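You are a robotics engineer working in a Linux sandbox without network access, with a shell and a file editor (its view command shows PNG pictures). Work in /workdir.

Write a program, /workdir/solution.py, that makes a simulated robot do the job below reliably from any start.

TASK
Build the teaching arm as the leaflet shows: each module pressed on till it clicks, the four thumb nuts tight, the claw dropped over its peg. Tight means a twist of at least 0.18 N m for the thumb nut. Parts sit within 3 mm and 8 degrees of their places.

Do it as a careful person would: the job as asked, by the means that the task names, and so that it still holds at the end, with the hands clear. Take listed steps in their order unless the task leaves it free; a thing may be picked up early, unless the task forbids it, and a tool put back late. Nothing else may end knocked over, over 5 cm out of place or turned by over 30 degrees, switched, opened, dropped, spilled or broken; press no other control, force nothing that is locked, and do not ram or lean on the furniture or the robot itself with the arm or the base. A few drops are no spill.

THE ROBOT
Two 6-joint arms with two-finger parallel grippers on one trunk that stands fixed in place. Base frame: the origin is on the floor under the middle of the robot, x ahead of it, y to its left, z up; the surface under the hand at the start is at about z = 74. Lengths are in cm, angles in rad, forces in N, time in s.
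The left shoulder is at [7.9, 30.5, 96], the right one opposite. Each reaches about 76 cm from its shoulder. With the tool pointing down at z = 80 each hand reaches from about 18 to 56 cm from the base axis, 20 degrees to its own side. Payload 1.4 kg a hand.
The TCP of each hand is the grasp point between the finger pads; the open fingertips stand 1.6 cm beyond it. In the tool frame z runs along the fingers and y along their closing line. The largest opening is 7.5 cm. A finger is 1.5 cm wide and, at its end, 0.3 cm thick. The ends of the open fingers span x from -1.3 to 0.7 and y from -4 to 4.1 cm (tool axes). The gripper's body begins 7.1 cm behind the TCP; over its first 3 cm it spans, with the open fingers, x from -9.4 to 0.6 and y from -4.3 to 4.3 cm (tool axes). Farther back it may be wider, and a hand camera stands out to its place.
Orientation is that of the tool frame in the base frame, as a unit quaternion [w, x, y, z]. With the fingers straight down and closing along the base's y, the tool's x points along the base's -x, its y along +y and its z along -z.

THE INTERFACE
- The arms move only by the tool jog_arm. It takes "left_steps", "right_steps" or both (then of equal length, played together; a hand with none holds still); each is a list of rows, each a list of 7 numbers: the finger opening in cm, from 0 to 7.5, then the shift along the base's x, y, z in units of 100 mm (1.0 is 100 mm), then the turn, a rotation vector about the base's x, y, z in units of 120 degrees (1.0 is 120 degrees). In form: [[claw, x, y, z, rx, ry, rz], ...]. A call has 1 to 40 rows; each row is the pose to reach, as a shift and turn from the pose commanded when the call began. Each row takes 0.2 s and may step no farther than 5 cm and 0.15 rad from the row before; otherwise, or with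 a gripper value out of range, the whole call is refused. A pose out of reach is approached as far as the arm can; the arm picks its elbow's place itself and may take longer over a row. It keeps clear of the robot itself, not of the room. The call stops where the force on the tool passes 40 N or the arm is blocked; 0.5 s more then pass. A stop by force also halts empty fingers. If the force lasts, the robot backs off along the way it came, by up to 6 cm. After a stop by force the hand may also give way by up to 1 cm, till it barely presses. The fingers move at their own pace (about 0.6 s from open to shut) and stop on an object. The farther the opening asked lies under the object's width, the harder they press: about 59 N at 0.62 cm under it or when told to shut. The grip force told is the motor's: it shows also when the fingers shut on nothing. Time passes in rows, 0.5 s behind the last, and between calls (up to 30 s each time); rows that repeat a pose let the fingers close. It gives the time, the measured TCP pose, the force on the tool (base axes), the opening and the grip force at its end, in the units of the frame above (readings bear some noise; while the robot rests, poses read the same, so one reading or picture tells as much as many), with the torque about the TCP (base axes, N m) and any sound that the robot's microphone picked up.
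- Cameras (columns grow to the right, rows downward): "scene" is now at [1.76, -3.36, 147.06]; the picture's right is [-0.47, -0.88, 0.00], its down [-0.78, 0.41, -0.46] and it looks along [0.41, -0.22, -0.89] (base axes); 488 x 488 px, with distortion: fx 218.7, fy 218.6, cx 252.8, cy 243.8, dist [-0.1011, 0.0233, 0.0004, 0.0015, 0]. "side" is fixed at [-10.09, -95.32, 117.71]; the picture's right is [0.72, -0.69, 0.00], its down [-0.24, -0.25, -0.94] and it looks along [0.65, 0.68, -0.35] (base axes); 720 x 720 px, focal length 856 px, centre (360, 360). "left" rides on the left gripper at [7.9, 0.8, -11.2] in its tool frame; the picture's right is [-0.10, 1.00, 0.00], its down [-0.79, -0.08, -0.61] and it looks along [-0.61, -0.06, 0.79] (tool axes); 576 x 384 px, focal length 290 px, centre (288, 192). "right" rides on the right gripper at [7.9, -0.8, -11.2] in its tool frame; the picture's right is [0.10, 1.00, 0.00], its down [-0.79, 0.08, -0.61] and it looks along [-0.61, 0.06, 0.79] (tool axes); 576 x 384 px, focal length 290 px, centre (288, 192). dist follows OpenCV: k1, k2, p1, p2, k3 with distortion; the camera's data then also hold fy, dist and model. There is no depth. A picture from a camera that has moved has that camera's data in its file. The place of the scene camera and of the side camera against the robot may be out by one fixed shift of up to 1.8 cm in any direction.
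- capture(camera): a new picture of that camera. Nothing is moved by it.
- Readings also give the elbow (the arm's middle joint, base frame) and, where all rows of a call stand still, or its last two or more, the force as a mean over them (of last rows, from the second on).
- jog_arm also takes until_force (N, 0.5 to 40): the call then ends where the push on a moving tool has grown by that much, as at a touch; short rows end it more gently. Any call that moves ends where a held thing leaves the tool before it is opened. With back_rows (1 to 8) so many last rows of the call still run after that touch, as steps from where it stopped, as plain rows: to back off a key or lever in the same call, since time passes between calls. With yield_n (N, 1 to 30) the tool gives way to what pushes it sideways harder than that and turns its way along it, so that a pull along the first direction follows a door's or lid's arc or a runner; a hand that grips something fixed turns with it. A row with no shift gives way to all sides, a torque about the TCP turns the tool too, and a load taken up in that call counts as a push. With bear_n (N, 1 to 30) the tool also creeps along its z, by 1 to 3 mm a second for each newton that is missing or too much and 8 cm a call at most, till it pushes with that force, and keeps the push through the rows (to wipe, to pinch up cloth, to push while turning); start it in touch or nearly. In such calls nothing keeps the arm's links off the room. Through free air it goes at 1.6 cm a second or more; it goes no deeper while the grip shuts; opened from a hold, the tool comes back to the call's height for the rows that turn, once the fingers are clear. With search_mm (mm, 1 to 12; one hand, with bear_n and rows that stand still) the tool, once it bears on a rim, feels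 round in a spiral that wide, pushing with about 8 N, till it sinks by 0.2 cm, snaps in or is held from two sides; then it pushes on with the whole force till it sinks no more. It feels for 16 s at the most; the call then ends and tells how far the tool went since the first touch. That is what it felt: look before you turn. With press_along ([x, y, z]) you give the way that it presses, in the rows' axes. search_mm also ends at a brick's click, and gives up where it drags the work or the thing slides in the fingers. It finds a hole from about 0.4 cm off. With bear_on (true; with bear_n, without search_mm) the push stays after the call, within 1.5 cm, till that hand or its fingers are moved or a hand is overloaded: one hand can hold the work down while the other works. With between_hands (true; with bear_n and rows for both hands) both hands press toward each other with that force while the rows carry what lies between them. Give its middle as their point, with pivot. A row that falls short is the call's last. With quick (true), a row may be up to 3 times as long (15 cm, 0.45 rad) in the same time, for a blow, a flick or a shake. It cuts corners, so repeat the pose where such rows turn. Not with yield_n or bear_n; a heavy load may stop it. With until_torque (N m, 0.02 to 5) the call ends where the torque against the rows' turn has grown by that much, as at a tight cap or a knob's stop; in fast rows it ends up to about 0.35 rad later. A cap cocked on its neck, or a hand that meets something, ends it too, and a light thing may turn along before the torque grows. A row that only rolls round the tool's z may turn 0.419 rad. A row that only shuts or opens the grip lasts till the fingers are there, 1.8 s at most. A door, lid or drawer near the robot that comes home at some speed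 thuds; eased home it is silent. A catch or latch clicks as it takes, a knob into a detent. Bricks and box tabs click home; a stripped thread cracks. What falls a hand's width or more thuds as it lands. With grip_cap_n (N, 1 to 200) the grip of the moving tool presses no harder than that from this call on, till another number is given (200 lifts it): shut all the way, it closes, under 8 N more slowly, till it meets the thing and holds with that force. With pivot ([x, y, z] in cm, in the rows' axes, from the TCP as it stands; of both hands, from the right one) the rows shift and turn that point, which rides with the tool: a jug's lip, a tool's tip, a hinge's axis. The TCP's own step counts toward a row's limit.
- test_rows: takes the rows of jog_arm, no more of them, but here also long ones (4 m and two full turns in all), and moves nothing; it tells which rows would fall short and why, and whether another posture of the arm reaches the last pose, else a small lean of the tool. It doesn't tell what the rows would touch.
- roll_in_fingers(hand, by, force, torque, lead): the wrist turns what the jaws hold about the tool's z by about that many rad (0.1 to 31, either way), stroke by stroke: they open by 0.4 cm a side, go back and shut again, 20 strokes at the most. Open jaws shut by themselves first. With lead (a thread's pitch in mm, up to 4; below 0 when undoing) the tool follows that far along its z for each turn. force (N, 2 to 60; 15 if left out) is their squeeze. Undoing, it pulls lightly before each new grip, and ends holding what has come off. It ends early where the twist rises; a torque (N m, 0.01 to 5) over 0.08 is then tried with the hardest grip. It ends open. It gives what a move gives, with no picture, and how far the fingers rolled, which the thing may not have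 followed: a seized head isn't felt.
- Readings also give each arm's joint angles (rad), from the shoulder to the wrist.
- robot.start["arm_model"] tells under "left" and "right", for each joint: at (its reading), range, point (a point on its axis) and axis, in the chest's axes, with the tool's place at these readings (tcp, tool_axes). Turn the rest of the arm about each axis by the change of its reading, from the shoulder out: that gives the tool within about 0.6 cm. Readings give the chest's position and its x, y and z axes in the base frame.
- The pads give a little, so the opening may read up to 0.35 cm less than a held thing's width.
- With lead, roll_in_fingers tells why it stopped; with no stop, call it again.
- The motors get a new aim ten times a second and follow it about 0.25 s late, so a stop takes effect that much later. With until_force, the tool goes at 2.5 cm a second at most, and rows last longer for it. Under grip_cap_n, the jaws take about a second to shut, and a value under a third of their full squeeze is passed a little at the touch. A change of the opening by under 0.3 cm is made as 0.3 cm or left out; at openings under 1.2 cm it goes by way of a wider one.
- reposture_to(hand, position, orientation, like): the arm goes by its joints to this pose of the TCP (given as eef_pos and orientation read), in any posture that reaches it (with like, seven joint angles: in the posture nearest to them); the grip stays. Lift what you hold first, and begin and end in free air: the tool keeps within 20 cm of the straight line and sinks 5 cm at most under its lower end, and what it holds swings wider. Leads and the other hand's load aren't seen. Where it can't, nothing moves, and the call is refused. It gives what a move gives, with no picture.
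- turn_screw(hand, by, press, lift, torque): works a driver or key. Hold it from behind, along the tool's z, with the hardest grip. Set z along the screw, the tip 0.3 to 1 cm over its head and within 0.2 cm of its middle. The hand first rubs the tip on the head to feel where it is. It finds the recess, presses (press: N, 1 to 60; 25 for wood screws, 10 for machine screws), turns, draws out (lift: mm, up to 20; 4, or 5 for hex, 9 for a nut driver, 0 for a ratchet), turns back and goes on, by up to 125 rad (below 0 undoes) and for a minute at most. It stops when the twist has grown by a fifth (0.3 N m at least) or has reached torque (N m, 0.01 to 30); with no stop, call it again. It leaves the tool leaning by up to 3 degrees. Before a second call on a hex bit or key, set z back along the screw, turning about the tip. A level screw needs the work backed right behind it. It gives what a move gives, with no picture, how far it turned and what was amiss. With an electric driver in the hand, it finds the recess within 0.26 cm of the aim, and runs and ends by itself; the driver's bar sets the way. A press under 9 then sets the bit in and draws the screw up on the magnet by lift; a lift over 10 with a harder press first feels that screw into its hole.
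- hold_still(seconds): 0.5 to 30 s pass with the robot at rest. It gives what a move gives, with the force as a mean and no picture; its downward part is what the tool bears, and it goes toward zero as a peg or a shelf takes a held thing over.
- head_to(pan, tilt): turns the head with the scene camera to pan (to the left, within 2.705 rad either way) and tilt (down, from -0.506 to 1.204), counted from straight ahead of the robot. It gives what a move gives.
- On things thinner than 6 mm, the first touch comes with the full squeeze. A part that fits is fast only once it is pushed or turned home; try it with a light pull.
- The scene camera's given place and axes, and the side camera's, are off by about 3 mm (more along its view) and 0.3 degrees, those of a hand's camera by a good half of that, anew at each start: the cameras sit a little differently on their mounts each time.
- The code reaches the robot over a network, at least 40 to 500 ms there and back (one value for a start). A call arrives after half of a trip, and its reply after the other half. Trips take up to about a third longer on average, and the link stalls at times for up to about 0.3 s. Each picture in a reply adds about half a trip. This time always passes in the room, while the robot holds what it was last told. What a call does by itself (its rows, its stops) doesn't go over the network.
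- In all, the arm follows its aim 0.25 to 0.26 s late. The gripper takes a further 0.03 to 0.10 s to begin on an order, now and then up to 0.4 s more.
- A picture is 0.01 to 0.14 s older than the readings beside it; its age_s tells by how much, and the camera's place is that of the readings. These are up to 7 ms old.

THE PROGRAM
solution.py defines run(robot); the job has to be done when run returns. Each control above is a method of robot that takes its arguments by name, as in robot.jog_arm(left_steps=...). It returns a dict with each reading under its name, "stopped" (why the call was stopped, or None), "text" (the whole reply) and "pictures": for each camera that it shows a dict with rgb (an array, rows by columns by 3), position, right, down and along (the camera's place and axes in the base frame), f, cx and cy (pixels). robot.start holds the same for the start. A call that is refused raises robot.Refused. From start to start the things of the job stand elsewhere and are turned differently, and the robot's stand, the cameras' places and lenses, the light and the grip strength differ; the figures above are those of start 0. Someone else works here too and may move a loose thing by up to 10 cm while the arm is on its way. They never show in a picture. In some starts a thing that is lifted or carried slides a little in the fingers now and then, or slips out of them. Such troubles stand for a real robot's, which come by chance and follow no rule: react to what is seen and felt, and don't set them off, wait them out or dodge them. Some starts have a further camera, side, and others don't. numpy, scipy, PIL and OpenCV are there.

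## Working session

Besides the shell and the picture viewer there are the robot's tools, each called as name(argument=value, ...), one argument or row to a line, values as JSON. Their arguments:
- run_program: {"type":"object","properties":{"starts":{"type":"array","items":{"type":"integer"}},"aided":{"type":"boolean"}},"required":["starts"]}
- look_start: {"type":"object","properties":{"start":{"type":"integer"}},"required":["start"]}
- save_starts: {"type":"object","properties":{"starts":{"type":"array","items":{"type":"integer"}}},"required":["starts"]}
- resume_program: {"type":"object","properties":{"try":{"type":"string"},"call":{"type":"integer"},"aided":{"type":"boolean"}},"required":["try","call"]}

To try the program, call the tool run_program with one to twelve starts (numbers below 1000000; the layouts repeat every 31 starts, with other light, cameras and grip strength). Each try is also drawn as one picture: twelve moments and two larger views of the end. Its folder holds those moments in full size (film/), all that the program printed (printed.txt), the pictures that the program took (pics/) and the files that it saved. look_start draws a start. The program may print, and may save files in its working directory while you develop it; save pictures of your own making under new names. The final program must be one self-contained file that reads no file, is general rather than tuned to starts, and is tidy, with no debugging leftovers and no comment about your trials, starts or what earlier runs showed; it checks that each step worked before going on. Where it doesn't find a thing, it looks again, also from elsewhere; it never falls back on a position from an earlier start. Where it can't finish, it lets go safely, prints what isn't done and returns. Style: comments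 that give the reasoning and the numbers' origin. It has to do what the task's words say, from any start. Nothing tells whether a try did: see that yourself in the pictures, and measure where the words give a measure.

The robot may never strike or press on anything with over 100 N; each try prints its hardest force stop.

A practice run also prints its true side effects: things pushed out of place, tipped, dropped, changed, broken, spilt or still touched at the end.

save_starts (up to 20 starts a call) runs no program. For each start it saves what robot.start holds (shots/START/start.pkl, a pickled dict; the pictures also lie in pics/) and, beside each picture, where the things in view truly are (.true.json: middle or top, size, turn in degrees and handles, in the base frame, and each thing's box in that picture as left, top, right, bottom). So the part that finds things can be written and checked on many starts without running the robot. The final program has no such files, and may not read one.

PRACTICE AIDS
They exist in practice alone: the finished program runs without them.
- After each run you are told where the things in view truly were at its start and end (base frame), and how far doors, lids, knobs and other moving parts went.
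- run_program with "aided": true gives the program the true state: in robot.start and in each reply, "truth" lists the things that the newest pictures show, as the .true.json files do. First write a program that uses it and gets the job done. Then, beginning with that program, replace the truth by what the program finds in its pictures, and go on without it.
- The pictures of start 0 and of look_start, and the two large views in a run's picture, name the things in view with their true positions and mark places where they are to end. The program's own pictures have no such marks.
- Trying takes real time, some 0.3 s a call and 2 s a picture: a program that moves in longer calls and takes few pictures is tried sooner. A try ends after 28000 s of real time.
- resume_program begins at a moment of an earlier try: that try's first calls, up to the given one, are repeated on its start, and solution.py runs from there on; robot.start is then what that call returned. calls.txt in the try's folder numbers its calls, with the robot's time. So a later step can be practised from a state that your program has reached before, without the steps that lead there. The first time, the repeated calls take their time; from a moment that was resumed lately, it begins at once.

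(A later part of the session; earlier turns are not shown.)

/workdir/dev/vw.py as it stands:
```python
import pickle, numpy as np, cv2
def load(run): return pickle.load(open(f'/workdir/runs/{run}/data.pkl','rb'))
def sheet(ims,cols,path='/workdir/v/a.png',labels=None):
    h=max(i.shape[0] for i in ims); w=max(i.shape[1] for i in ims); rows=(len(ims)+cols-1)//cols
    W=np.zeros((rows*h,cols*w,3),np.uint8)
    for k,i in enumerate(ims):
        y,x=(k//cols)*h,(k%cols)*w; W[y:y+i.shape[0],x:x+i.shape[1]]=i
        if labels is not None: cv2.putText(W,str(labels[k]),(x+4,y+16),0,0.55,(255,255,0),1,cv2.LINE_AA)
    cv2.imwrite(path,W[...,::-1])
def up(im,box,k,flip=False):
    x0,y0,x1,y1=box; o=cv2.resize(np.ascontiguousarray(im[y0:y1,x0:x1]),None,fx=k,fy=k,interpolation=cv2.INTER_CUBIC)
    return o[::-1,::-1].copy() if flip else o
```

```bash
cd /workdir; cat src/g_plan.py
```

```text
# ---------------------------------------------------------------- keeping clear

def finger_points():
    sections = np.array(FINGER_SECTIONS)[::-1]
    points = []
    for z in (1.65, 1.1, .5, -.2, -1, -1.9, -2.9, -4, -5, -6, -7.1):
        x0, x1, thickness = (np.interp(z, sections[:, 0], sections[:, k]) for k in (1, 2, 3))
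        count = int(np.ceil((x1 - x0) / (.7 - .12 * z))) + 1
        points += [(x, y, z) for x in np.linspace(x0, x1, count) for y in (0, thickness)]
    return np.array(points)


FINGER_POINTS = finger_points()
# Balls (x, y, z, radius) around the gripper's body, the wrist, the camera and its strut.
HAND_BALLS = np.array([(x, y, -8.8, 1.8) for x in (-7.8, -4.4, -1.) for y in (-2.8, 0, 2.8)]
                      + [(-4.4, 0, z, 3.8) for z in (-11.5, -15, -19)]
                      + [(x, 0, -13., 1.2) for x in (1, 3.5)]
                      + [(x, y, z, 1.75) for x, z in ((6.3, -13.3), (8.2, -12.3)) for y in (-1, 1)])
PLATFORM = Shape([box(ANY, (-12, 15.5), 90., (82, 92))])       # what the arms are bolted to


def clearance(world, arm, qs, opening, ignore=(), floor=TABLE_Z):
    """The free space around the arm and its load at each set of joint angles, less a margin."""
    qs = np.atleast_2d(qs)
    local = np.vstack([(FINGER_POINTS + [0, opening / 2, 0]) * [1, side, 1] for side in SIDES]
                      + [HAND_BALLS[:, :3]])
    radii = np.r_[np.zeros(2 * len(FINGER_POINTS)), HAND_BALLS[:, 3]]
    radii = radii + .04 * np.linalg.norm(local - [0, 0, 1.], axis=1)
    if arm.held:
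        skin = move(arm.held.local, arm.held.shape.skin()[0][::4])
        local, radii = np.vstack([local, skin]), np.r_[radii, np.full(len(skin), .1)]
    points = move_each(arm.true_pose(qs) @ arm.tool.local, local)
    joints = arm.skeleton(arm.bent(qs))[1]
    links = np.array([[1, 0, 0], [.5, .5, 0], [.25, .75, 0], [0, 1, 0], [0, 0, 1]]) @ joints[:, 2:]
    points, radii = np.concatenate([points, links], 1), np.r_[radii, np.full(5, 6.)]
    free = points[..., 2] - floor
    obstacles = [(t.shape, t.pose) for t in world.known(ignore) if t is not arm.held]
    for shape, T in obstacles + [(PLATFORM, np.eye(4))]:
        inside = (points - T[:3, 3]) @ T[:3, :3]
        near = np.maximum(shape.low - inside, inside - shape.high).max(-1) < radii + 4
        if near.any():
            free[near] = np.minimum(free[near], shape.distance(inside[near]))
    return np.minimum((free - radii).min(1), 4)


def lifted(arm, q, level):
    """Joint angles with the tool raised to this level, drawn in where the reach needs it."""
    T = arm.true_pose(q)
    inward = unit((arm.foot - T[:3, 3]) * [1, 1, 0])
    shifts = np.outer(np.arange(0, 25, 1.5), inward) + UP * max(0, level - T[2, 3])
    options = arm.joints_for(pose(shifts) @ T @ arm.tool.local)
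    return options[np.argmax(arm.room(options) > min(.08, arm.room(q) - .01))]


def travel(world, arm, goal, opening=None):
    """Moves to joint angles by the lowest of a few routes that keeps well clear of everything."""
    opening = arm.opening if opening is None else opening
    width = arm.gap if arm.held else max(opening, arm.gap)
    if not np.isfinite(goal).all():
        raise Setback('the arm cannot reach that far')
    heights = arm.true_pose([arm.q, goal])[:, 2, 3]
    routes = [[arm.q, goal]] + [[arm.q, lifted(arm, arm.q, level), lifted(arm, goal, level), goal]
                                for level in heights.min() + np.array([3, 6, 9, 13, 17, 22, 28])]
    best = None
    for route in routes:
        if not (arm.room(np.array(route)) >= min(0, *arm.room(np.array([arm.q, goal])))).all():
            continue
        path = np.array([route[0]] + [q for a, b in zip(route, route[1:])
                                      for q in arm.between(a, b, 1.2)])
        # Loose parts may have been moved unseen, so the way also stays above the tallest.
        free = clearance(world, arm, path, width, floor=TABLE_Z + 4.5)
        if free.min() < min(0, free[0], free[-1]) - .1:
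            continue
        hops = np.linalg.norm(np.diff(arm.true_pose(path)[:, :3, 3], axis=0), axis=1)
        run = np.r_[0, np.cumsum(hops)]
        # The ends may be tight, but the way has to open out from them.
        wanted = np.minimum(2.5, np.minimum(free[0] + .15 * run, free[-1] + .15 * (run[-1] - run)))
        shortfall = (wanted - free).max()
        if best is None or shortfall < best[0] - .1:
            best = shortfall, path, free
        if shortfall < .3:
            break
    if best is None:
        raise Setback('there is no clear way')
    _, path, free = best
    # The arm trails its aim and cuts corners, so it goes slowly where there is little room.
    rows, k = [], 0
    while k < len(path) - 1:
        k = min(k + int(np.clip(free[max(0, k - 3):k + 5].min(), 1, 3.5)), len(path) - 1)
        rows.append(path[k])
    arm.jog(rows + rows[-1:], opening)
    # At rest in free air the command lies within a few millimetres of the reading.
    reading = arm.forward(arm.q)
    limit = spread6(.4, .4, 1.5, 1.5)
    lag = np.clip(step_between(reading, arm.forward(arm.aim)), -limit, limit)
    arm.aim = arm.inverse(nudged(reading, lag))
    arm.drag = np.clip(4 * (goal - path[max(0, len(path) - 5)]), -arm.STICTION, arm.STICTION)
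    arm.offset = arm.aim - arm.q - arm.drag


def vantage(world, arm, spot, height=23., swing=0.):
    """Joint angles that show the hand camera a spot, a little short of where the fingers hide it.

    The tool is that high above the table and heads away from the shoulder, turned by swing.
    """
    way = (spot - arm.foot)[:2]
    for rise, tilt in itertools.product((0, 6), (0, 10, 20, 30, -10, -20, 40)):
        R = tool_axes(np.arctan2(way[1], way[0]) + swing, tilt * DEG)
        eye, sight = R @ arm.camera.local[:3, 3], R @ about(1, -28 * DEG) @ UP
        length = (TABLE_Z + height + rise + eye[2] - spot[2]) / -sight[2]
        q = arm.joints_for(pose(spot - length * sight - eye, R))
        if arm.room(q) > .1 and clearance(world, arm, q, WIDEST)[0] > 2:
            return q
    return None


# ---------------------------------------------------------------- choosing grips

PAD = np.array([-.4, 0, .9])        # the middle of a fingertip's pad, in the tool frame
FIRST_TURN = -50 * DEG              # what a nut is turned by before it is let go

# The closing direction in degrees (None: any), the place and width between the pads, the least
# height of the fingertips, the best height of the pads and the top of the faces that they press,
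# all in the part's frame; then what speaks against the hold, how much of the width is a boss that
# the pads may miss, and how much wider the fingers open.
Hold = collections.namedtuple('Hold', 'closing x y width floor best top cost boss spare',
                              defaults=[0., 0., 2.4])
# Who takes a part how, how it is turned on arrival, and how far the fingers open at each end.
Plan = collections.namedtuple('Plan', 'cost arm grip spin opening release')


class Part:
    """How a part goes on: onto what, where, how deep it slides in, and how it can be held."""

    def __init__(self, name, host, place, depth, clicks, holds):
        self.name, self.host, self.seat, self.depth = name, host, pose(place), depth
        self.kind, self.clicks = name.rstrip(' 1234'), clicks
        self.holds = [Hold(*hold) for hold in holds]


# In the leaflet's order. A depth is the height of the wall, peg or stud that the part goes over.
PARTS = [
    Part('board', 'base', (6.79, 3.02, 1.4), .5, True,
         [(0, 0, 0, 5.6, .65, 0, 1.35), (90, 0, 0, 4., .65, 0, 1.35, .4)]),
    Part('battery', 'base', (6.79, -3.79, 1.4), .5, False,
         [(0, 0, 0, 5.6, .7, 0, 1.8), (90, 0, 0, 3., .7, 0, 1.8, .4)]),
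    Part('servo', 'base', (-4.21, 0, 1.4), .5, True,
         [(0, 0, 0, 4., .9, 2.2, 3.5), (90, 0, 0, 2., .9, 2.2, 3.5, .4)]),
    Part('radio', 'board', (1.39, 0, 1.7), .64, True,
         [(0, 0, 0, 1.4, .3, 0, 1.9), (90, 0, 0, 2.4, .3, 0, 1.9, .4)]),
    *[Part(f'spacer {n + 1}', 'base', (x, y, 1.4), 5., False, [(None, 0, 0, 1.4, 1., 2.6, 3.8)])
      for n, (x, y) in enumerate(STUDS)],
    # On its stand the fingertips can reach below the deck; on the table they have to touch that.
    Part('deck', 'base', (-4.2, 0, 5.2), 1.2, False,
         [hold for floor, cost in ((-.6, 0), (0, .5)) for hold in
          [(90, 0, 0, 5.2, floor, 0, .54, cost)] + [(0, x, y, 2.2, floor, 0, .54, cost + .4)
                                                    for x in (-4.5, 4.5) for y in (-3.8, 3.8)]]),
    *[Part(f'nut {n + 1}', 'base', (x, y, 5.8), .58, False, [(None, 0, 0, 2.5, .25, 0, 1.2)])
      for n, (x, y) in enumerate(STUDS)],
    Part('disc', 'servo', (0, 0, 4.42), .82, True, [(None, 0, 0, 5.2, .25, 0, 1.3)]),
    Part('shoulder', 'disc', (0, 0, 1.3), .88, True,
         [(0, 0, 0, 4.2, .5, 1.8, 3.35), (90, 0, 0, 2.85, .5, 2.1, 3., .4, .45)]),
    Part('upper', 'shoulder', (0, 0, 3.4), .88, True,
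         [(0, 0, 0, 3., .3, 1., 5.75), (90, 0, 0, 3., .5, 2.5, 5.75)]),
    Part('elbow', 'upper', (0, 0, 5.8), .88, True,
         [(0, 0, 0, 3.2, .4, 1.5, 2.65), (90, 0, 0, 2.45, .4, 1.7, 2.3, .4, .5)]),
    # For its peg the fingers open less than the block under it is long, so they can't catch that.
    Part('forearm', 'elbow', (0, 0, 2.7), .88, True,
         [(90, .3, 0, 2.4, .25, 0, 1.75), (0, 0, 0, 1.36, 1.85, 0, 2.6, .4, 0, 1.1)]),
    Part('head', 'forearm', (0, 0, 1.75), .88, True,
         [(90, 0, 0, 2.6, .3, 1.3, 2.35), (0, .24, 0, 2.7, .4, 1.6, 2.2, .4, .5)]),
    Part('claw', 'forearm', (7.5, 0, .45), .88, False,
         [(90, -.2, 0, 3.35, .3, 0, 2.), (0, 0, 0, 3., 1.25, 0, 2., .4)]),
]


class Grip:
    """One way to hold a part: the tool's pose in the part's frame, and the hold that it uses.

    The pads come to the hold's faces turned by skew, and find the part that much wider. They sit
    high enough for the hand to clear the table in each of the given ways for the part to lie.
    """

    TIPS = np.array([[-.9, 0, 1.65], [.4, 0, 1.65]])

    def __init__(self, shape, hold, heading, tilt, skew=0., rests=(0,)):
        self.shape, self.hold, self.heading, self.tilt, self.skew = shape, hold, heading, tilt, skew
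        R = tool_axes(heading + skew, tilt)
        self.centre = np.array([hold.x, hold.y, (hold.floor + hold.top) / 2])
        for rest in rests:
            up = RESTS[rest][2]
            ground, top = shape.extent(up)
            floor, best, top = ((ground + .25, self.centre @ up, top - .1) if rest
                                else (hold.floor, hold.best, hold.top))
            tips = ((self.TIPS - PAD) @ (up @ R)).min()
            # Tilted far, the hand has to take hold higher up to keep its camera off the table.
            camera = ((HAND_BALLS[:, :3] - PAD) @ (up @ R) - HAND_BALLS[:, 3]).min()
            height = max(best, floor - tips, min(ground + .9 - camera, top - .75 - tips))
            self.centre += up * (height - self.centre @ up)
        self.pose, self.width = pose(self.centre - R @ PAD, R), hold.width
        if skew:
            skin = shape.skin()[0] - self.centre
            near = (skin[:, 2] > tips) & (np.linalg.norm(skin[:, :2], axis=1) < hold.width / 2 + 1)
            self.width = max(hold.width, 2 * abs(skin[near] @ R[:, 1]).max() + .1)
        # The more the tool is tilted, the flatter the camera sees a joint and the more a push slides.
        slants = np.arctan2(*-(RESTS[list(rests), 2] @ R)[:, [0, 2]].T)
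        self.cost = 2.5 * ((slants - 10 * DEG) ** 2).max() + hold.cost + 6 * abs(skew)

    @property
    def standoff(self):
        """How far the tool has to draw back for its fingertips to be 2 cm clear of the part."""
        distances = np.arange(4.5, 12, .5)
        tips = move(self.pose, np.outer(1.65 - distances, UP))
        return distances[np.argmax(self.shape.distance(tips) > 2)]


def back(T, distance):
    """A tool's pose drawn back along its fingers."""
    return T @ pose(-UP * distance)


@functools.cache
def grips_of(part, fitting):
    """The grips for fitting a part, or those for merely moving it, which may be rougher."""
    grips = []
    for hold, tilt in itertools.product(part.holds, [*range(-20, 51, 5), 53, 55, 57]):
        round_hold = hold.closing is None
        rough = tilt > 50 and not (fitting or round_hold or part.kind == 'deck')
        grips += [Grip(SHAPES[part.kind], hold, heading * DEG, tilt * DEG, skew * DEG)
                  for heading in (range(0, 360, 15) if round_hold
                                  else (hold.closing + 90, hold.closing + 270))
                  for skew in (range(-36, 37, 9) if rough else [0])]
    costs = np.array([grip.cost for grip in grips]) * (1 if fitting else .3)
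    return grips, np.array([grip.pose for grip in grips]), costs


@functools.cache
def toppled_grips(part, rests):
    """The grips that serve both of two ways to lie: closing level, and tilted 55 degrees at most."""
    ups, grips = RESTS[list(rests), 2], []
    for hold, heading, tilt in itertools.product(part.holds, range(0, 360, 90), range(-180, 180, 5)):
        R = tool_axes(heading * DEG, tilt * DEG)
        if ((hold.closing is None or (heading - hold.closing) % 180)
                and abs(ups @ R[:, 1]).max() < .1 and (ups @ R[:, 2]).max() < -.57):
            grips.append(Grip(SHAPES[part.kind], hold, heading * DEG, tilt * DEG, rests=rests))
    return (grips, np.array([grip.pose for grip in grips]).reshape(-1, 4, 4),
            .3 * np.array([grip.cost for grip in grips]))


def strain(arm, poses, rise):
    """How awkward it is to go straight up by rise from these tool poses; inf if impossible."""
    qs = np.array([arm.joints_for(raised(poses, height)) for height in (-.5, rise)])
    room = arm.room(qs).min(0)
    cost = (np.maximum(.3 - room, 0) * 6) ** 2 + .3 * np.nan_to_num(qs[0, ..., 4:] ** 2).sum(-1)
    return np.where(room > .05, cost, np.inf)


def hand_room(world, arm, thing, poses, grip, rise, spares):
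    """The widest of these extra openings with which the hand has room, and how much it has."""
    poses = [*poses, *(back(poses[-1], d) for d in (1.5, 3, 5)),
             *(raised(poses[0], h) for h in (rise / 2, rise))]
    qs = arm.joints_for(np.array(poses))
    if not np.isfinite(qs).all():
        return None, -1
    for spare in spares:
        opening = min(grip.width + min(spare, grip.hold.spare), WIDEST)
        free = clearance(world, arm, qs, opening, ignore=[thing],
                         floor=TABLE_Z - .3 * (grip.hold.floor == 0)).min()
        if free > .05:
            break
    return opening, free


def plan_move(world, part, source, target, fitting, whim):
    """The easiest arm and grip for taking a part from one pose to another: a Plan, or None.

    whim(n) gives random costs, so that a fresh attempt does not repeat a grip that failed.
    """
    thing, rests = world[part.name], (rest_of(source), rest_of(target))
    grips, poses, costs = toppled_grips(part, rests) if any(rests) else grips_of(part, fitting)
    rise = part.depth + 2 if fitting else 2.5
    ends = pose(yaw=np.array([0, FIRST_TURN] if fitting and part.kind == 'nut' else [0.]))
    # A part that is round all over may arrive turned any way.
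    any_way = part.kind in ('nut', 'spacer') and not rests[1]
    spins = pose(yaw=np.arange(0, 360, 15 if any_way else 360) * DEG)
    options = []
    for arm in world.arms:
        cost = strain(arm, source @ poses, 3.5) + costs + whim(len(grips))
        able = np.flatnonzero(np.isfinite(cost))
        for spin in spins if len(able) else []:
            there = strain(arm, (target @ spin @ ends)[:, None] @ poses[able], rise).mean(0)
            options += [(c, arm, grips[k], spin) for c, k in zip(cost[able] + there, able)
                        if np.isfinite(c)]
    best, checked = None, {}
    for cost, arm, grip, spin in sorted(options, key=lambda option: option[0])[:400]:
        if best and cost > best.cost:
            break
        if (arm, grip) not in checked:
            checked[arm, grip] = hand_room(world, arm, thing, [source @ grip.pose], grip, 3.5,
                                           (2.4, 1.6, 1.1))
        opening, free = checked[arm, grip]
        if free < 0:
            continue
        release, free_there = hand_room(world, arm, thing, target @ spin @ ends @ grip.pose, grip,
                                        rise, (1.4, .9))
        cost += .6 * (grip.width + grip.hold.spare - opening)
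        cost += 3 * max(0, .2 - min(free, free_there))
        if free_there > 0 and (not best or cost < best.cost):
            best = Plan(cost, arm, grip, spin, opening, release)
    return best


def free_spots(world, thing, rest=0):
    """Poses of a thing that lies in this way on bare table, before and beside the base."""
    shape, y = thing.shape, world['base'].pose[1, 3]
    places = np.array([(x, y + dy, TABLE_Z) for x in range(33, 58, 4) for dy in range(-32, 33, 4)])
    free = np.min([t.shape.distance(move(inv(t.pose), places + UP))
                   for t in world.known(but=[thing])], 0)
    places = places[free > shape.radius + 2] + UP * np.ptp(shape.extent(RESTS[rest][2])) / 2
    turns = about(2, np.arange(0, 360, 30) * DEG) @ RESTS[rest]
    return pose(places[:, None], turns).reshape(-1, 4, 4) @ pose(-shape.middle)


def rough_costs(world, grips, spots, end=None, rise=3.5):
    """For each spot the least cost of having a part there, and at the pose end in the same grip."""
    (_, poses, costs), least = grips, np.full(len(spots), np.inf)
    for arm in world.arms:
        cost = costs if end is None else costs + strain(arm, end @ poses, rise)
        best = [k for k in np.argsort(cost)[:14] if np.isfinite(cost[k])]
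        if best and len(spots):
            through = strain(arm, spots[:, None] @ poses[best], 3.5) + cost[best]
            least = np.minimum(least, through.min(1))
    return least


def plan_stopover(world, part, source, target, whim):
    """A spot on the table by way of which a part reaches its seat with ease.

    The hand takes a new grip there, or the other hand takes over. Returns the cost of the second
    move, the spot and the plan of the first move, or None.
    """
    spots = free_spots(world, world[part.name])
    total = (.5 * rough_costs(world, grips_of(part, False), spots, source) + whim(len(spots))
             + rough_costs(world, grips_of(part, True), spots, target, part.depth + 2))
    found = []
    for k in np.argsort(total)[:60:3]:
        first = np.isfinite(total[k]) and plan_move(world, part, source, spots[k], False, whim)
        second = first and plan_move(world, part, spots[k], target, True, whim)
        if second:
            found.append((second.cost + .2 * first.cost, spots[k], first))
        if len(found) == 3:
            break
    return min(found, key=lambda option: option[0], default=None)


def plan_righting(world, part, source, whim, may_turn=True):
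    """The spot and plan for tipping a toppled part a quarter turn nearer to upright, or None.

    The hand comes tilted one way and leaves tilted the other. Where the part points the wrong way
    for that, the plan only lays it down turned round, on a spot from which it can go on.
    """
    rest = rest_of(source)
    for new in [*(range(1, 5) if rest == 5 else [0])] + may_turn * [rest]:
        spots = free_spots(world, world[part.name], new)
        total = rough_costs(world, toppled_grips(part, (rest, new)), spots, source)
        if 0 < new < 5:
            total += rough_costs(world, toppled_grips(part, (new, 0)), spots)
        for k in np.argsort(total + whim(len(spots)))[:200:7]:
            plan = np.isfinite(total[k]) and plan_move(world, part, source, spots[k], False, whim)
            if plan and (not new or plan_righting(world, part, spots[k], whim, False)):
                return spots[k], plan
    return None


class Swing:
    """How a hand swings about a nut's axis: clockwise from the first heading to the last.

    Upright, the hand reaches only the near studs; the farther it is tilted, the wider the circle
    that the wrist has to go round.
    """

    HOLD = Hold(None, 0, 0, 2.5, .35, 0, 0)         # with the fingertips well above the deck

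    def __init__(self, arm, tilt):
        self.arm, self.grip = arm, Grip(SHAPES['nut'], self.HOLD, 0, tilt)
        # The lagging joints cut that circle by about 2 mm at this many radians a row.
        self.stride = 18.5 * DEG * min(1, np.sqrt(.25 / np.sin(tilt)))
        self.first = self.last = 0.

    def at(self, place, heading):
        return pose(place, yaw=heading) @ self.grip.pose

    def lay_out(self, world, nut, place, opening, crook):
        """Finds the widest range with room for the hand and the elbow crooked at least so far."""
        way = place - self.arm.foot
        headings = np.arctan2(way[1], way[0]) + np.arange(100, -101, -5) * DEG
        qs = self.arm.joints_for(self.at(place, headings))
        able = (self.arm.room(qs) > .08) & (self.arm.crook(qs) > crook)
        if able.sum() > 6:
            able[able] = clearance(world, self.arm, qs[able], opening, ignore=[nut]) > 0
        runs = [list(run) for ok, run in itertools.groupby(range(len(able)), able.item) if ok]
        self.first, self.last = headings[max(runs, key=len, default=[0])][[0, -1]]
        return self.first - self.last > 29 * DEG

    def seconds(self):
        """The time for six turns; each stroke takes 3.5 s more for the fingers and a picture."""
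        sweep = self.first - self.last
        return 12 * np.pi / sweep * (.4 * sweep / self.stride + 3.5)


def plan_swing(world, nut, place, opening, last_arm):
    """The swing that runs a nut down soonest, with a bent elbow and little tilt if it can."""
    for crook in (Arm.STRETCHED + .05, .35, 0):
        swings = [Swing(arm, tilt * DEG) for arm in world.arms for tilt in range(5, 56, 5)]
        swings = [swing for swing in swings if swing.lay_out(world, nut, place, opening, crook)]
        if swings:
            return min(swings, key=lambda swing: swing.seconds() + 130 * swing.grip.tilt ** 2
                       + 12 * (swing.arm is not last_arm))
    raise Setback('no hand has room to turn it')
```

```bash
cd /workdir/dev; cat t_p.py; cat ovs.py | head -40; python ovs.py 2 576 384 1.3 030_start172:723 030_start172:725 030_start172:729 030_start172:733; grep -n "head" ../runs/030_start172/log.txt | head -30 | cut -c1-250
```

```text
from tools import *
st,L=calls(sys.argv[1]); ims=[]
for n in sys.argv[2:]:
    ims.append(pic(L[int(n)-1])[1]['rgb'][::-1,::-1].copy())
sheet(ims,3,labels=sys.argv[2:])
import sys,cv2,numpy as np
from vw import sheet
# usage: ovs.py cols w h scale run:call ...   crop about the TCP in the (flipped, 2x) overlays
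cols,w,h,k=int(sys.argv[1]),int(sys.argv[2]),int(sys.argv[3]),float(sys.argv[4]); ims=[];lab=[]; run=None
for a in sys.argv[5:]:
    if ':' in a: run,a=a.split(':')
    im=cv2.imread(f'/workdir/runs/{run}/ov/{a}.jpg')[...,::-1]; cy=min(430,768-h//2) if h<768 else 384
    ims.append(cv2.resize(im[max(0,cy-h//2):cy+h//2,576-w//2:576+w//2],None,fx=k,fy=k,interpolation=cv2.INTER_AREA)); lab.append(run[-7:]+':'+a)
sheet(ims,cols,labels=lab)
14:[21 24s] look base:0.78 tray:0.59 deck:0.72 disc:0.77 forearm:0.67 upper:0.65 claw:0.73 shoulder:0.79 servo:0.79 elbow:0.68 head:0.80 spacer 1:0.76
19:[21 24s] look base:0.84 deck:0.81 disc:0.83 forearm:0.70 upper:0.72 claw:0.84 shoulder:0.72 servo:0.82 elbow:0.83 head:0.82
20:[21 24s] look base:0.78 deck:0.81 elbow:0.84 head:0.85
21:[21 24s] look base:0.82 tray:0.88 deck:0.79 board:0.78 battery:0.86 radio:0.78 servo:0.81 elbow:0.84 head:0.82 spacer 1:0.80 spacer 2:0.80 spacer 3:0.80 nut 1:0.84 nut 2:0.84
22:[21 24s] look base:0.80 tray:0.87 deck:0.81 servo:0.82 elbow:0.83 head:0.84 spacer 1:0.79 spacer 2:0.79 spacer 3:0.79 spacer 4:0.79 nut 1:0.84 nut 2:0.85 nut 3:0.84 nut 4:0.84
23:[21 24s] survey {'base': (0, 0.86), 'leaflet': (1.0, 0.0), 'tray': (0.64, 0.88), 'deck': (0.89, 0.81), 'board': (0.24, 0.78), 'battery': (0.95, 0.86), 'radio': (0.33, 0.81), 'disc': (0.77, 0.84), 'forearm': (0.54, 0.75), 'upper': (0.34, 0.72), 'cl
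32:[31 51s] look base:0.76 board:0.75 disc:0.77 forearm:0.65 claw:0.84 head:0.67
41:[38 61s] look base:0.78 deck:0.77 board:0.75 disc:0.80 forearm:0.65 claw:0.77 head:0.75
51:[47 77s] look base:0.76 deck:0.71 board:0.73 battery:0.78 disc:0.80 forearm:0.68 claw:0.79 shoulder:0.80 head:0.75
53:[49 79s] look base:0.74 deck:0.74 board:0.73 battery:0.68 disc:0.79 forearm:0.67 claw:0.80 shoulder:0.82 head:0.77
55:[51 81s] look base:0.76 deck:0.76 board:0.74 battery:0.76 disc:0.77 forearm:0.69 claw:0.79 shoulder:0.83 head:0.73
58:[54 84s] look base:0.75 deck:0.74 board:0.74 battery:0.77 disc:0.77 forearm:0.69 claw:0.80 shoulder:0.82 head:0.74
60:[56 87s] look base:0.75 deck:0.71 board:0.73 battery:0.82 disc:0.79 forearm:0.72 claw:0.77 shoulder:0.79 head:0.77
70:[65 103s] look base:0.79 deck:0.73 board:0.73 battery:0.76 forearm:0.72 servo:0.74 elbow:0.59 head:0.78
72:[67 105s] look base:0.77 deck:0.74 board:0.72 battery:0.72 forearm:0.71 servo:0.73 elbow:0.72 head:0.77
74:[69 107s] look base:0.75 deck:0.75 board:0.72 battery:0.76 forearm:0.73 servo:0.73 elbow:0.62 head:0.71
76:[71 110s] look base:0.76 deck:0.74 board:0.73 battery:0.74 forearm:0.76 servo:0.73 elbow:0.63 head:0.74
78:[73 112s] look base:0.75 deck:0.74 board:0.74 battery:0.75 forearm:0.72 servo:0.71 elbow:0.67 head:0.74
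80:[75 114s] look base:0.75 deck:0.74 board:0.74 battery:0.76 forearm:0.71 servo:0.75 elbow:0.70 head:0.74
82:[77 117s] look base:0.76 deck:0.73 board:0.72 battery:0.74 forearm:0.67 servo:0.63 elbow:0.66 head:0.76
83:[77 117s] look base:0.76 deck:0.74 board:0.73 battery:0.74 forearm:0.67 servo:0.68 elbow:0.66 head:0.76
86:[79 120s] look base:0.77 deck:0.75 board:0.73 battery:0.77 forearm:0.75 servo:0.75 elbow:0.67 head:0.74
88:[81 122s] look base:0.76 deck:0.72 board:0.73 battery:0.77 forearm:0.71 servo:0.73 elbow:0.69 head:0.73
90:[83 125s] look base:0.75 deck:0.74 board:0.72 battery:0.75 forearm:0.71 servo:0.74 head:0.70
94:[86 130s] look base:0.78 deck:0.74 board:0.73 battery:0.78 disc:0.71 forearm:0.68 servo:0.77 elbow:0.58 head:0.76
124:[114 170s] look base:0.78 deck:0.77 board:0.71 battery:0.83 radio:0.78 disc:0.80 forearm:0.65 claw:0.80 shoulder:0.83 servo:0.77 head:0.72
132:[122 184s] look base:0.77 tray:0.88 deck:0.79 board:0.83 servo:0.80 elbow:0.80 head:0.86 spacer 1:0.77 spacer 2:0.76 spacer 3:0.76 nut 1:0.85
147:[134 205s] look base:0.73 tray:0.87 deck:0.79 elbow:0.81 head:0.84 spacer 1:0.80 spacer 2:0.78 spacer 3:0.79 spacer 4:0.81 nut 1:0.86 nut 2:0.86 nut 3:0.86 nut 4:0.86
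149:[136 206s] look base:0.80 tray:0.87 deck:0.77 elbow:0.86 head:0.83 spacer 2:0.78 spacer 3:0.79 spacer 4:0.81 nut 1:0.85 nut 2:0.86 nut 3:0.85 nut 4:0.84
185:[168 258s] look tray:0.88 deck:0.78 head:0.85 spacer 4:0.78 nut 2:0.85 nut 3:0.85 nut 4:0.84
```

```bash
cd /workdir; cat src/b_shapes.py
```

```text
# ---------------------------------------------------------------- the kit's shapes
# Sizes are in cm, measured in hand-camera pictures of the kit. Each shape has its origin in the
# middle of its underside (under its socket, if it has one) and its x along the base's when fitted.

BASE_TOP, TRAY_TOP, STAND_TOP = 1.385, .8, 1.4
STUDS = [(x, y) for y in (3.6, -3.6) for x in (-8.7, .3)]       # those far from the robot first
LEAFLET_SLOPE = 1.08


def seat_wall(x, y, length, width):
    """The low white wall around a module's seat on the base."""
    thick, z = .29, (BASE_TOP, 1.87)
    return ([box(WHITE, span(x, length), span(y + s * (width - thick) / 2, thick), z) for s in SIDES]
            + [box(WHITE, span(x + s * (length - thick) / 2, thick), span(y, width), z) for s in SIDES])


def claw_link(side, start, end):
    dx, dy = np.subtract(end, start)
    x, y = np.add(start, end) / 2
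    return box(GREY, span(x, np.hypot(dx, dy)), span(side * y, .59), (.02, 1.13),
               side * np.arctan2(dy, dx))


# A socket shows as a dark patch; it tells whether a fallen part lies upside down.
SOCKET = box(BLACK, 1.4, .9, (-.03, 0))
SHAPES = {kind: Shape(solids) for kind, solids in {
    'base': [box(SLATE, 21.76, 13., (.77, BASE_TOP)),
             *[rod(STEEL, .56, x, y, (BASE_TOP, 5.6)) for x, y in STUDS],
             *[rod(ALU, .56, x, y, (5.6, 6.38)) for x, y in STUDS],
             *seat_wall(-4.21, 0, 4.65, 2.67), *seat_wall(6.79, -3.79, 6.29, 3.69),
             *seat_wall(6.79, 3.02, 6.27, 4.67),
             *[rod(BLACK, 3.17, a * 9.48, b * 5.08, (0, .15)) for a in SIDES for b in SIDES]],
    'battery': [box(BLUE, 5.52, 2.93, (0, 1.78))],
    'board': [box(BLACK, 5.48, 3.91, (0, 1.35)), box(GREEN, 5.28, 3.7, (1.35, 1.44)),
              box(WHITE, span(1.39, 1.38), 2.37, (1.44, 1.71)),
              box(GOLD, span(1.39, .43), 1.55, (1.71, 2.34)),
              box(BLACK, span(-1.28, 1.36), span(-.08, 1.36), (1.44, 1.56)),
              box(WHITE, span(-1.31, 2.2), span(1.4, .59), (1.44, 1.62))],
    'radio': [box(RED, 1.35, 2.34, (0, 1.93)), box(ALU, .83, 1.66, (1.93, 1.97)),
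              box(BLACK, .5, 1.6, (-.03, 0))],
    'servo': [box(BLACK, 3.92, 1.93, (0, 1.11)), box(STEEL, 3.92, 1.93, (1.11, 2.29)),
              box(BLACK, 3.92, 1.93, (2.29, 3.5)), rod(WHITE, 1.48, 0, 0, (3.5, 4.42)),
              box(GOLD, .97, .55, (4.42, 5.22))],
    'spacer': [rod(MIRROR, 1.39, 0, 0, (0, 3.77)), rod(BLACK, .63, 0, 0, (-.01, 3.78))],
    'nut': [rod(GOLD, 2.58, 0, 0, (0, 1.235)), rod(ANY, .6, 0, 0, (-.01, 1.245))],
    'deck': [box(ORANGE, 11.08, 5.2, (0, .54)),
             *[box(ORANGE, span(s * 4.5, 2.18), 9.37, (0, .54)) for s in SIDES],
             *[rod(ANY, .68, a * 4.5, b * 3.6, (.53, .55)) for a in SIDES for b in SIDES],
             rod(ANY, 1.59, 0, 0, (.53, .55))],
    'disc': [rod(WHITE, 5.18, 0, 0, (0, 1.27)), box(GREY, 1.34, .79, (1.27, 2.16)),
             box(BLACK, 1.05, .65, (-.03, 0))],
    'shoulder': [box(ORANGE, 4.2, 2.4, (0, .79)), box(BLACK, 4.15, 2.34, (.79, 3.35)), SOCKET,
                 box(GREY, 1.36, .83, (3.35, 4.24)), rod(WHITE, 2.01, 0, (-1.4, 1.4), 2.08)],
    'upper': [*[box(ORANGE, 2.96, span(s * 1.33, .3), (0, 5.75)) for s in SIDES],
              box(SLATE, 2.74, 2.36, (0, 1.35)), box(GREY, 2.74, 2.36, (4.98, 5.75)),
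              box(GREY, 1.34, .84, (5.75, 6.63)),
              *[rod(ANY, 1.05, 0, span(s * 1.33, .32), z) for s in SIDES for z in (2.28, 3.99)]],
    'elbow': [box(BLACK, 3.15, 1.94, (0, 2.66)), box(GREY, 1.36, .83, (2.66, 3.54)),
              rod(WHITE, 1.5, 0, (-1.19, 1.19), 1.68)],
    'forearm': [box(ORANGE, 2.76, 2.38, (0, 1.74)), box(ORANGE, (1.38, 8.94), 1.93, (0, .45)), SOCKET,
                *[box(ORANGE, (1.38, 5.77), span(s * 1.05, .28), (0, 1.74)) for s in SIDES],
                box(GREY, 1.32, .81, (1.74, 2.63)), box(GREY, span(7.49, 1.36), .81, (.45, 1.34))],
    'head': [box(WHITE, 2.18, 2.57, (0, 2.35)), rod(BLACK, 1.25, (1.09, 1.57), 0, 1.57), SOCKET],
    'claw': [box(BLACK, 2.95, 3.31, (0, 1.97)),
             *[rod(WHITE, 1.39, .49, s * .8, (1.97, 2.19)) for s in SIDES],
             *[claw_link(s, (1.39, 1.31), (3.65, 2.28)) for s in SIDES],
             *[claw_link(s, (3.65, 2.28), (6., 1.41)) for s in SIDES]],
    'tray': [box(WHITE, 19.98, 9.95, (0, .7))],
    'stand': [box(WHITE, 10.35, 7.89, (0, .34)),
              *[box(WHITE, span(s * 4.5, .8), 7.89, (0, STAND_TOP - .05)) for s in SIDES]],
    'leaflet': [box(WHITE, (.5, 16.), 42., (0, .2)),
                *Shape([box(WHITE, (0, 30.), 41.5, (-.4, 0)), box(ANY, (.8, 29.2), 39.9, (0, .02))])
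                .placed(pose((0, 0, .3), about(1, -LEAFLET_SLOPE)))],
}.items()}
DISC_BODY, DISC_PEG = (Shape([solid]) for solid in SHAPES['disc'].solids[:2])
```

View /workdir/v/a.png

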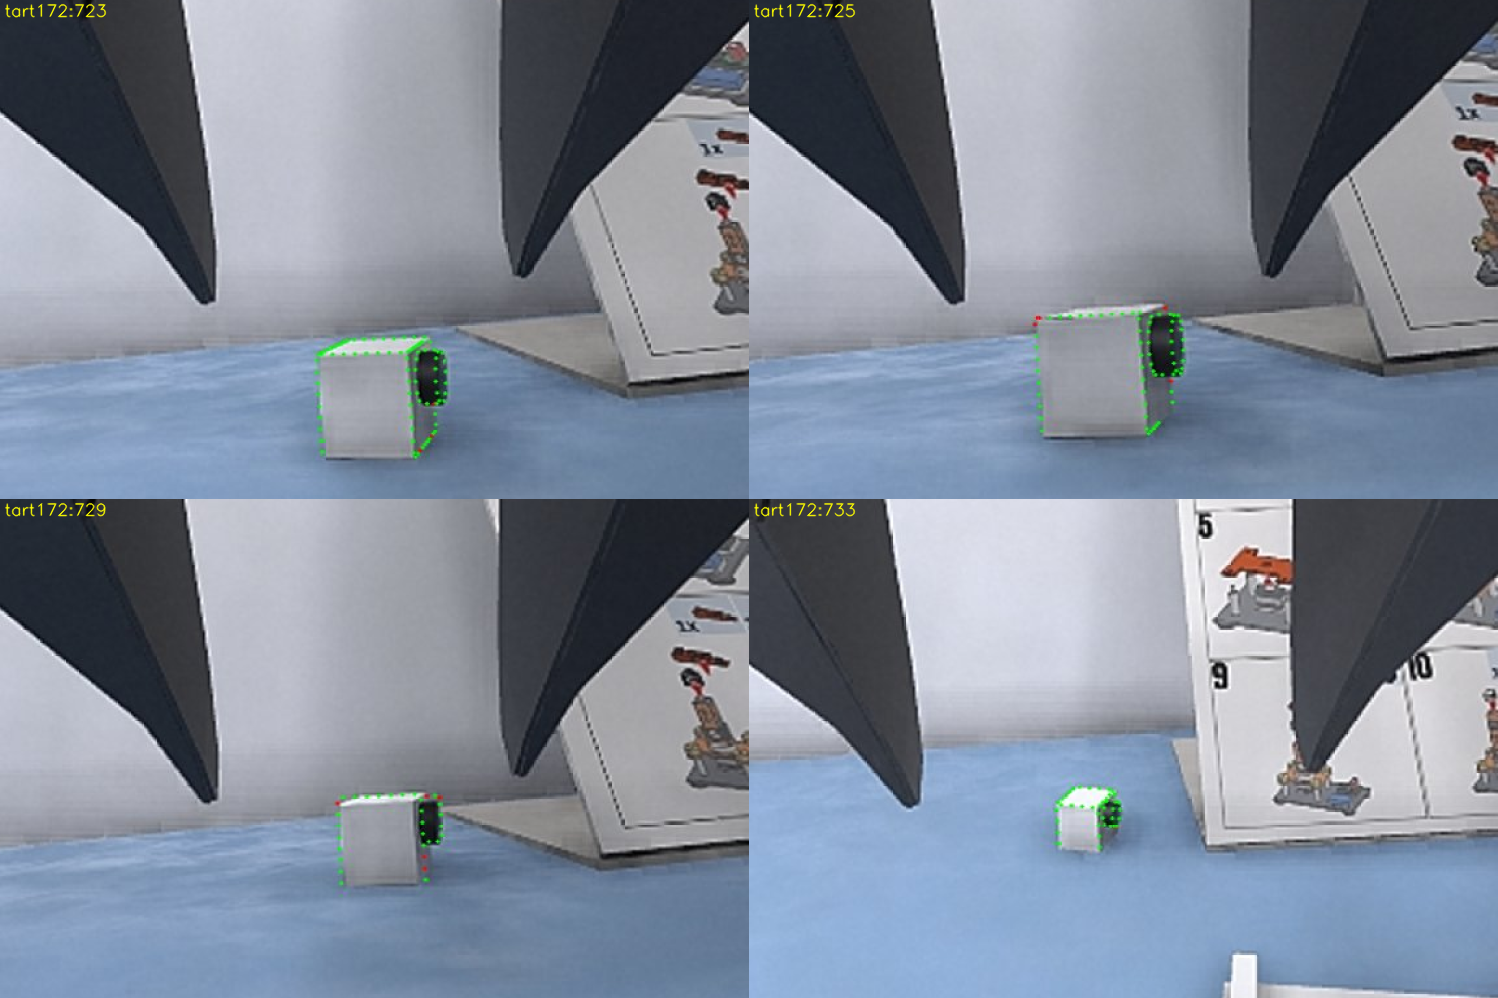

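```bash
cd /workdir; grep -n "^\[72[0-9]" runs/030_start172/log.txt | cut -c1-250; grep "survey" runs/030_start172/log.txt | cut -c1-1500; sed -n 722,729p runs/030_start172/calls.txt | cut -c1-400
```

```text
736:[720 1284s] look forearm:0.69 upper:0.72 elbow:0.71 head:0.75
737:[720 1284s]   released (0.00 -0.04 0.02|-0.0 0.1 -0.1) 0.69 clicks 1
738:[720 1284s] ===== stopover head left 90 57 18 cost inf -> 2.1 [ 41.21 -23.4 ]
739:[723 1294s] look head:0.81
740:[723 1294s]   approach (3.77 -1.34 -2.57|0.5 -0.4 -1.0) moved (-0.00 -0.01 -0.00|0.0 0.0 0.0)
741:[725 1296s] look head:0.74
742:[725 1296s]   approach (1.67 -0.40 -1.44|0.6 0.6 -0.1) moved (0.00 -0.01 -0.00|0.0 -0.0 0.0)
743:[726 1299s]   gripped 0.0 39.9 [-3.1  0.   1.6] (0.12 0.08 0.02|0.2 -0.2 -0.0)
744:[727 1302s] SETBACK head the fingers met something 0.0 cm wide | fit:2484 set_on:2450 relay:2384 pick:2324
745:[727 1302s] ===== stopover head left 90 57 18 cost inf -> 2.3 [37.21 -7.4 ]
746:[729 1304s] look head:0.31
747:[729 1304s] look head:0.64
748:[729 1304s]    guess head 0.64 [77.97 26.04 74.03] 0 -109
749:[729 1304s] look head:0.68
750:[729 1304s]   approach (5.88 -2.46 -1.55|1.5 -0.9 10.1) moved (1.75 -1.11 0.01|0.9 0.4 10.7)
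751:[729 1304s] SETBACK head it lies elsewhere than thought | fit:2484 set_on:2450 relay:2384 pick:2314
752:[729 1304s] SETBACK head no hand can take it to its seat | fit:2484 set_on:2453
753:[729 1304s] SEEK head [78.33 25.93 74.03]
[21 24s] survey {'base': (0, 0.86), 'leaflet': (1.0, 0.0), 'tray': (0.64, 0.88), 'deck': (0.89, 0.81), 'board': (0.24, 0.78), 'battery': (0.95, 0.86), 'radio': (0.33, 0.81), 'disc': (0.77, 0.84), 'forearm': (0.54, 0.75), 'upper': (0.34, 0.72), 'claw': (0.52, 0.84), 'shoulder': (0.46, 0.8), 'servo': (0.46, 0.82), 'elbow': (0.52, 0.84), 'head': (0.51, 0.85)}
722 1294.3 s jog_arm
723 1294.4 s capture
724 1295.9 s jog_arm
725 1296.0 s capture
726 1298.9 s jog_arm
727 1302.5 s jog_arm
728 1304.1 s jog_arm
729 1304.2 s capture
```

```bash
cd /workdir; for r in runs/*_start17 runs/*_start48 runs/*_start79 runs/*_start141 runs/*_start172; do echo $r; grep -A4 "stopover head" $r/log.txt | grep -v look | cut -c1-200 | head -8; grep -m3 "guess head\|SEEK head" $r/log.txt; done; cat dev/tools.py | head -60
```

```text
runs/008_start17
runs/020_start48
runs/026_start79
[653 1240s] ===== stopover head left 90 57 18 cost inf -> 2.1 [ 41.21 -23.47]
[656 1251s]   approach (3.77 -1.21 -2.37|-0.7 -0.3 -0.4) moved (-0.00 -0.01 -0.00|-0.0 0.0 -0.0)
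[658 1253s]   approach (1.68 -0.40 -1.39|0.4 0.3 -0.2) moved (-0.00 -0.01 -0.00|-0.0 0.0 0.0)
[663 1267s] SEEK head [ 41.73 -24.43  74.  ]
[666 1278s]    guess head 0.01 [ 40.46 -23.14  74.  ] -160
[666 1278s]    guess head 0.66 [ 39.98 -15.81  74.01] -29
runs/028_start141
[893 1659s] ===== stopover head left 90 57 18 cost inf -> 2.0 [ 37.21 -11.25]
[896 1670s]   approach (3.69 -1.31 -2.79|0.1 -0.2 -1.1) moved (-0.00 -0.01 0.00|-0.0 0.0 -0.0)
[898 1672s]   approach (1.60 -0.56 -1.28|0.3 0.5 -0.4) moved (-0.00 -0.01 -0.00|0.0 0.0 -0.0)
--
[900 1679s] ===== stopover head left 90 57 27 cost inf -> 2.1 [41.21 -7.25]
[902 1682s]   approach (4.98 -1.41 -1.91|0.7 -0.0 16.4) moved (0.96 -0.69 0.09|0.2 0.7 16.3)
[902 1682s] SETBACK head it lies elsewhere than thought | fit:2454 set_on:2420 relay:2357 pick:2290
[902 1682s] ===== stopover head left 90 57 9 cost inf -> 2.5 [ 37.21 -19.25]
[908 1696s] SEEK head [77.68 26.19 74.  ]
[910 1700s]    guess head 0.85 [78.25 25.88 73.94] 0 -96
[912 1703s]    guess head 0.85 [77.94 25.8  74.03] 0 -101
runs/030_start172
[720 1284s] ===== stopover head left 90 57 18 cost inf -> 2.1 [ 41.21 -23.4 ]
[723 1294s]   approach (3.77 -1.34 -2.57|0.5 -0.4 -1.0) moved (-0.00 -0.01 -0.00|0.0 0.0 0.0)
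[725 1296s]   approach (1.67 -0.40 -1.44|0.6 0.6 -0.1) moved (0.00 -0.01 -0.00|0.0 -0.0 0.0)
--
[727 1302s] ===== stopover head left 90 57 18 cost inf -> 2.3 [37.21 -7.4 ]
[729 1304s]    guess head 0.64 [77.97 26.04 74.03] 0 -109
[729 1304s]    guess head 0.64 [77.97 26.04 74.03] 0 -109
[729 1304s] SEEK head [78.33 25.93 74.03]
[731 1308s]    guess head 0.83 [79.95 25.14 74.09] 0 -113
import sys,pickle,json,time,glob,os; sys.path.insert(0,'/workdir/dev')
os.environ.setdefault('OPENBLAS_NUM_THREADS','1')
from lib import *
from vw import sheet,up
np.set_printoptions(precision=2,suppress=True,linewidth=200)
NAMES={'arm base':'base','battery pack':'battery','spacer':'spacer','deck plate':'deck','claw':'claw','control board':'board','radio module':'radio','base servo':'servo','thumb nut':'nut','turret disc':'disc','large joint servo':'shoulder'}
def calls(run):
    f=open(f'/workdir/runs/{run}/calls.pkl','rb'); st=pickle.load(f); L=[]
    while True:
        try: L.append(pickle.load(f))
        except (EOFError,pickle.UnpicklingError): return st,L
def pic(c):
    (k,p),=c[3]['pictures'].items(); p=dict(p); p['rgb']=cv2.imdecode(p['rgb'],1); return k,p
def truth(start):
    o=[]
    for t in json.load(open(f'/workdir/shots/{start%31}/pics/000_left.true.json'))['things']:
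        n=NAMES[t['name']]; T=pose((*t['centre'][:2],t['foot_top_z'][0]),yaw=np.radians(t['yaw'])); T=T@pose(-SHAPES[n].middle*[1,1,0]) if n=='claw' else T
        o.append((n,T))
    return o
def draw(view,cam,edges,k=2,box=None,extra=(),flip=False):
    im=cv2.resize(view.rgb.astype('u1'),None,fx=k,fy=k,interpolation=cv2.INTER_CUBIC); Ci=inv(cam)
    def dots(uv,cols):
        for p,c in zip((uv+.5)*k-.5,cols):
            if abs(p).max()<5000: cv2.circle(im,tuple(np.round(p*8).astype(int)),8,c,-1,cv2.LINE_AA,3)
    for t,e in edges.items(): dots(view.project(move(Ci@t.pose,e.points)),[(0,255,0) if h>.5 else (255,0,0) for h in e.hit])
    for sh,T in extra:
        T=Ci@T; P=move(T,sh.outline(-T[:3,3]@T[:3,:3],.25)[0]); P=P[P[:,2]>2]; dots(view.project(P),[(255,255,0)]*len(P))
    if box: im=im[box[1]*k:box[3]*k,box[0]*k:box[2]*k]
    return im[::-1,::-1].copy() if flip else imgrep: runs/008_start17/log.txt: No such file or directory
grep: runs/008_start17/log.txt: No such file or directory
```

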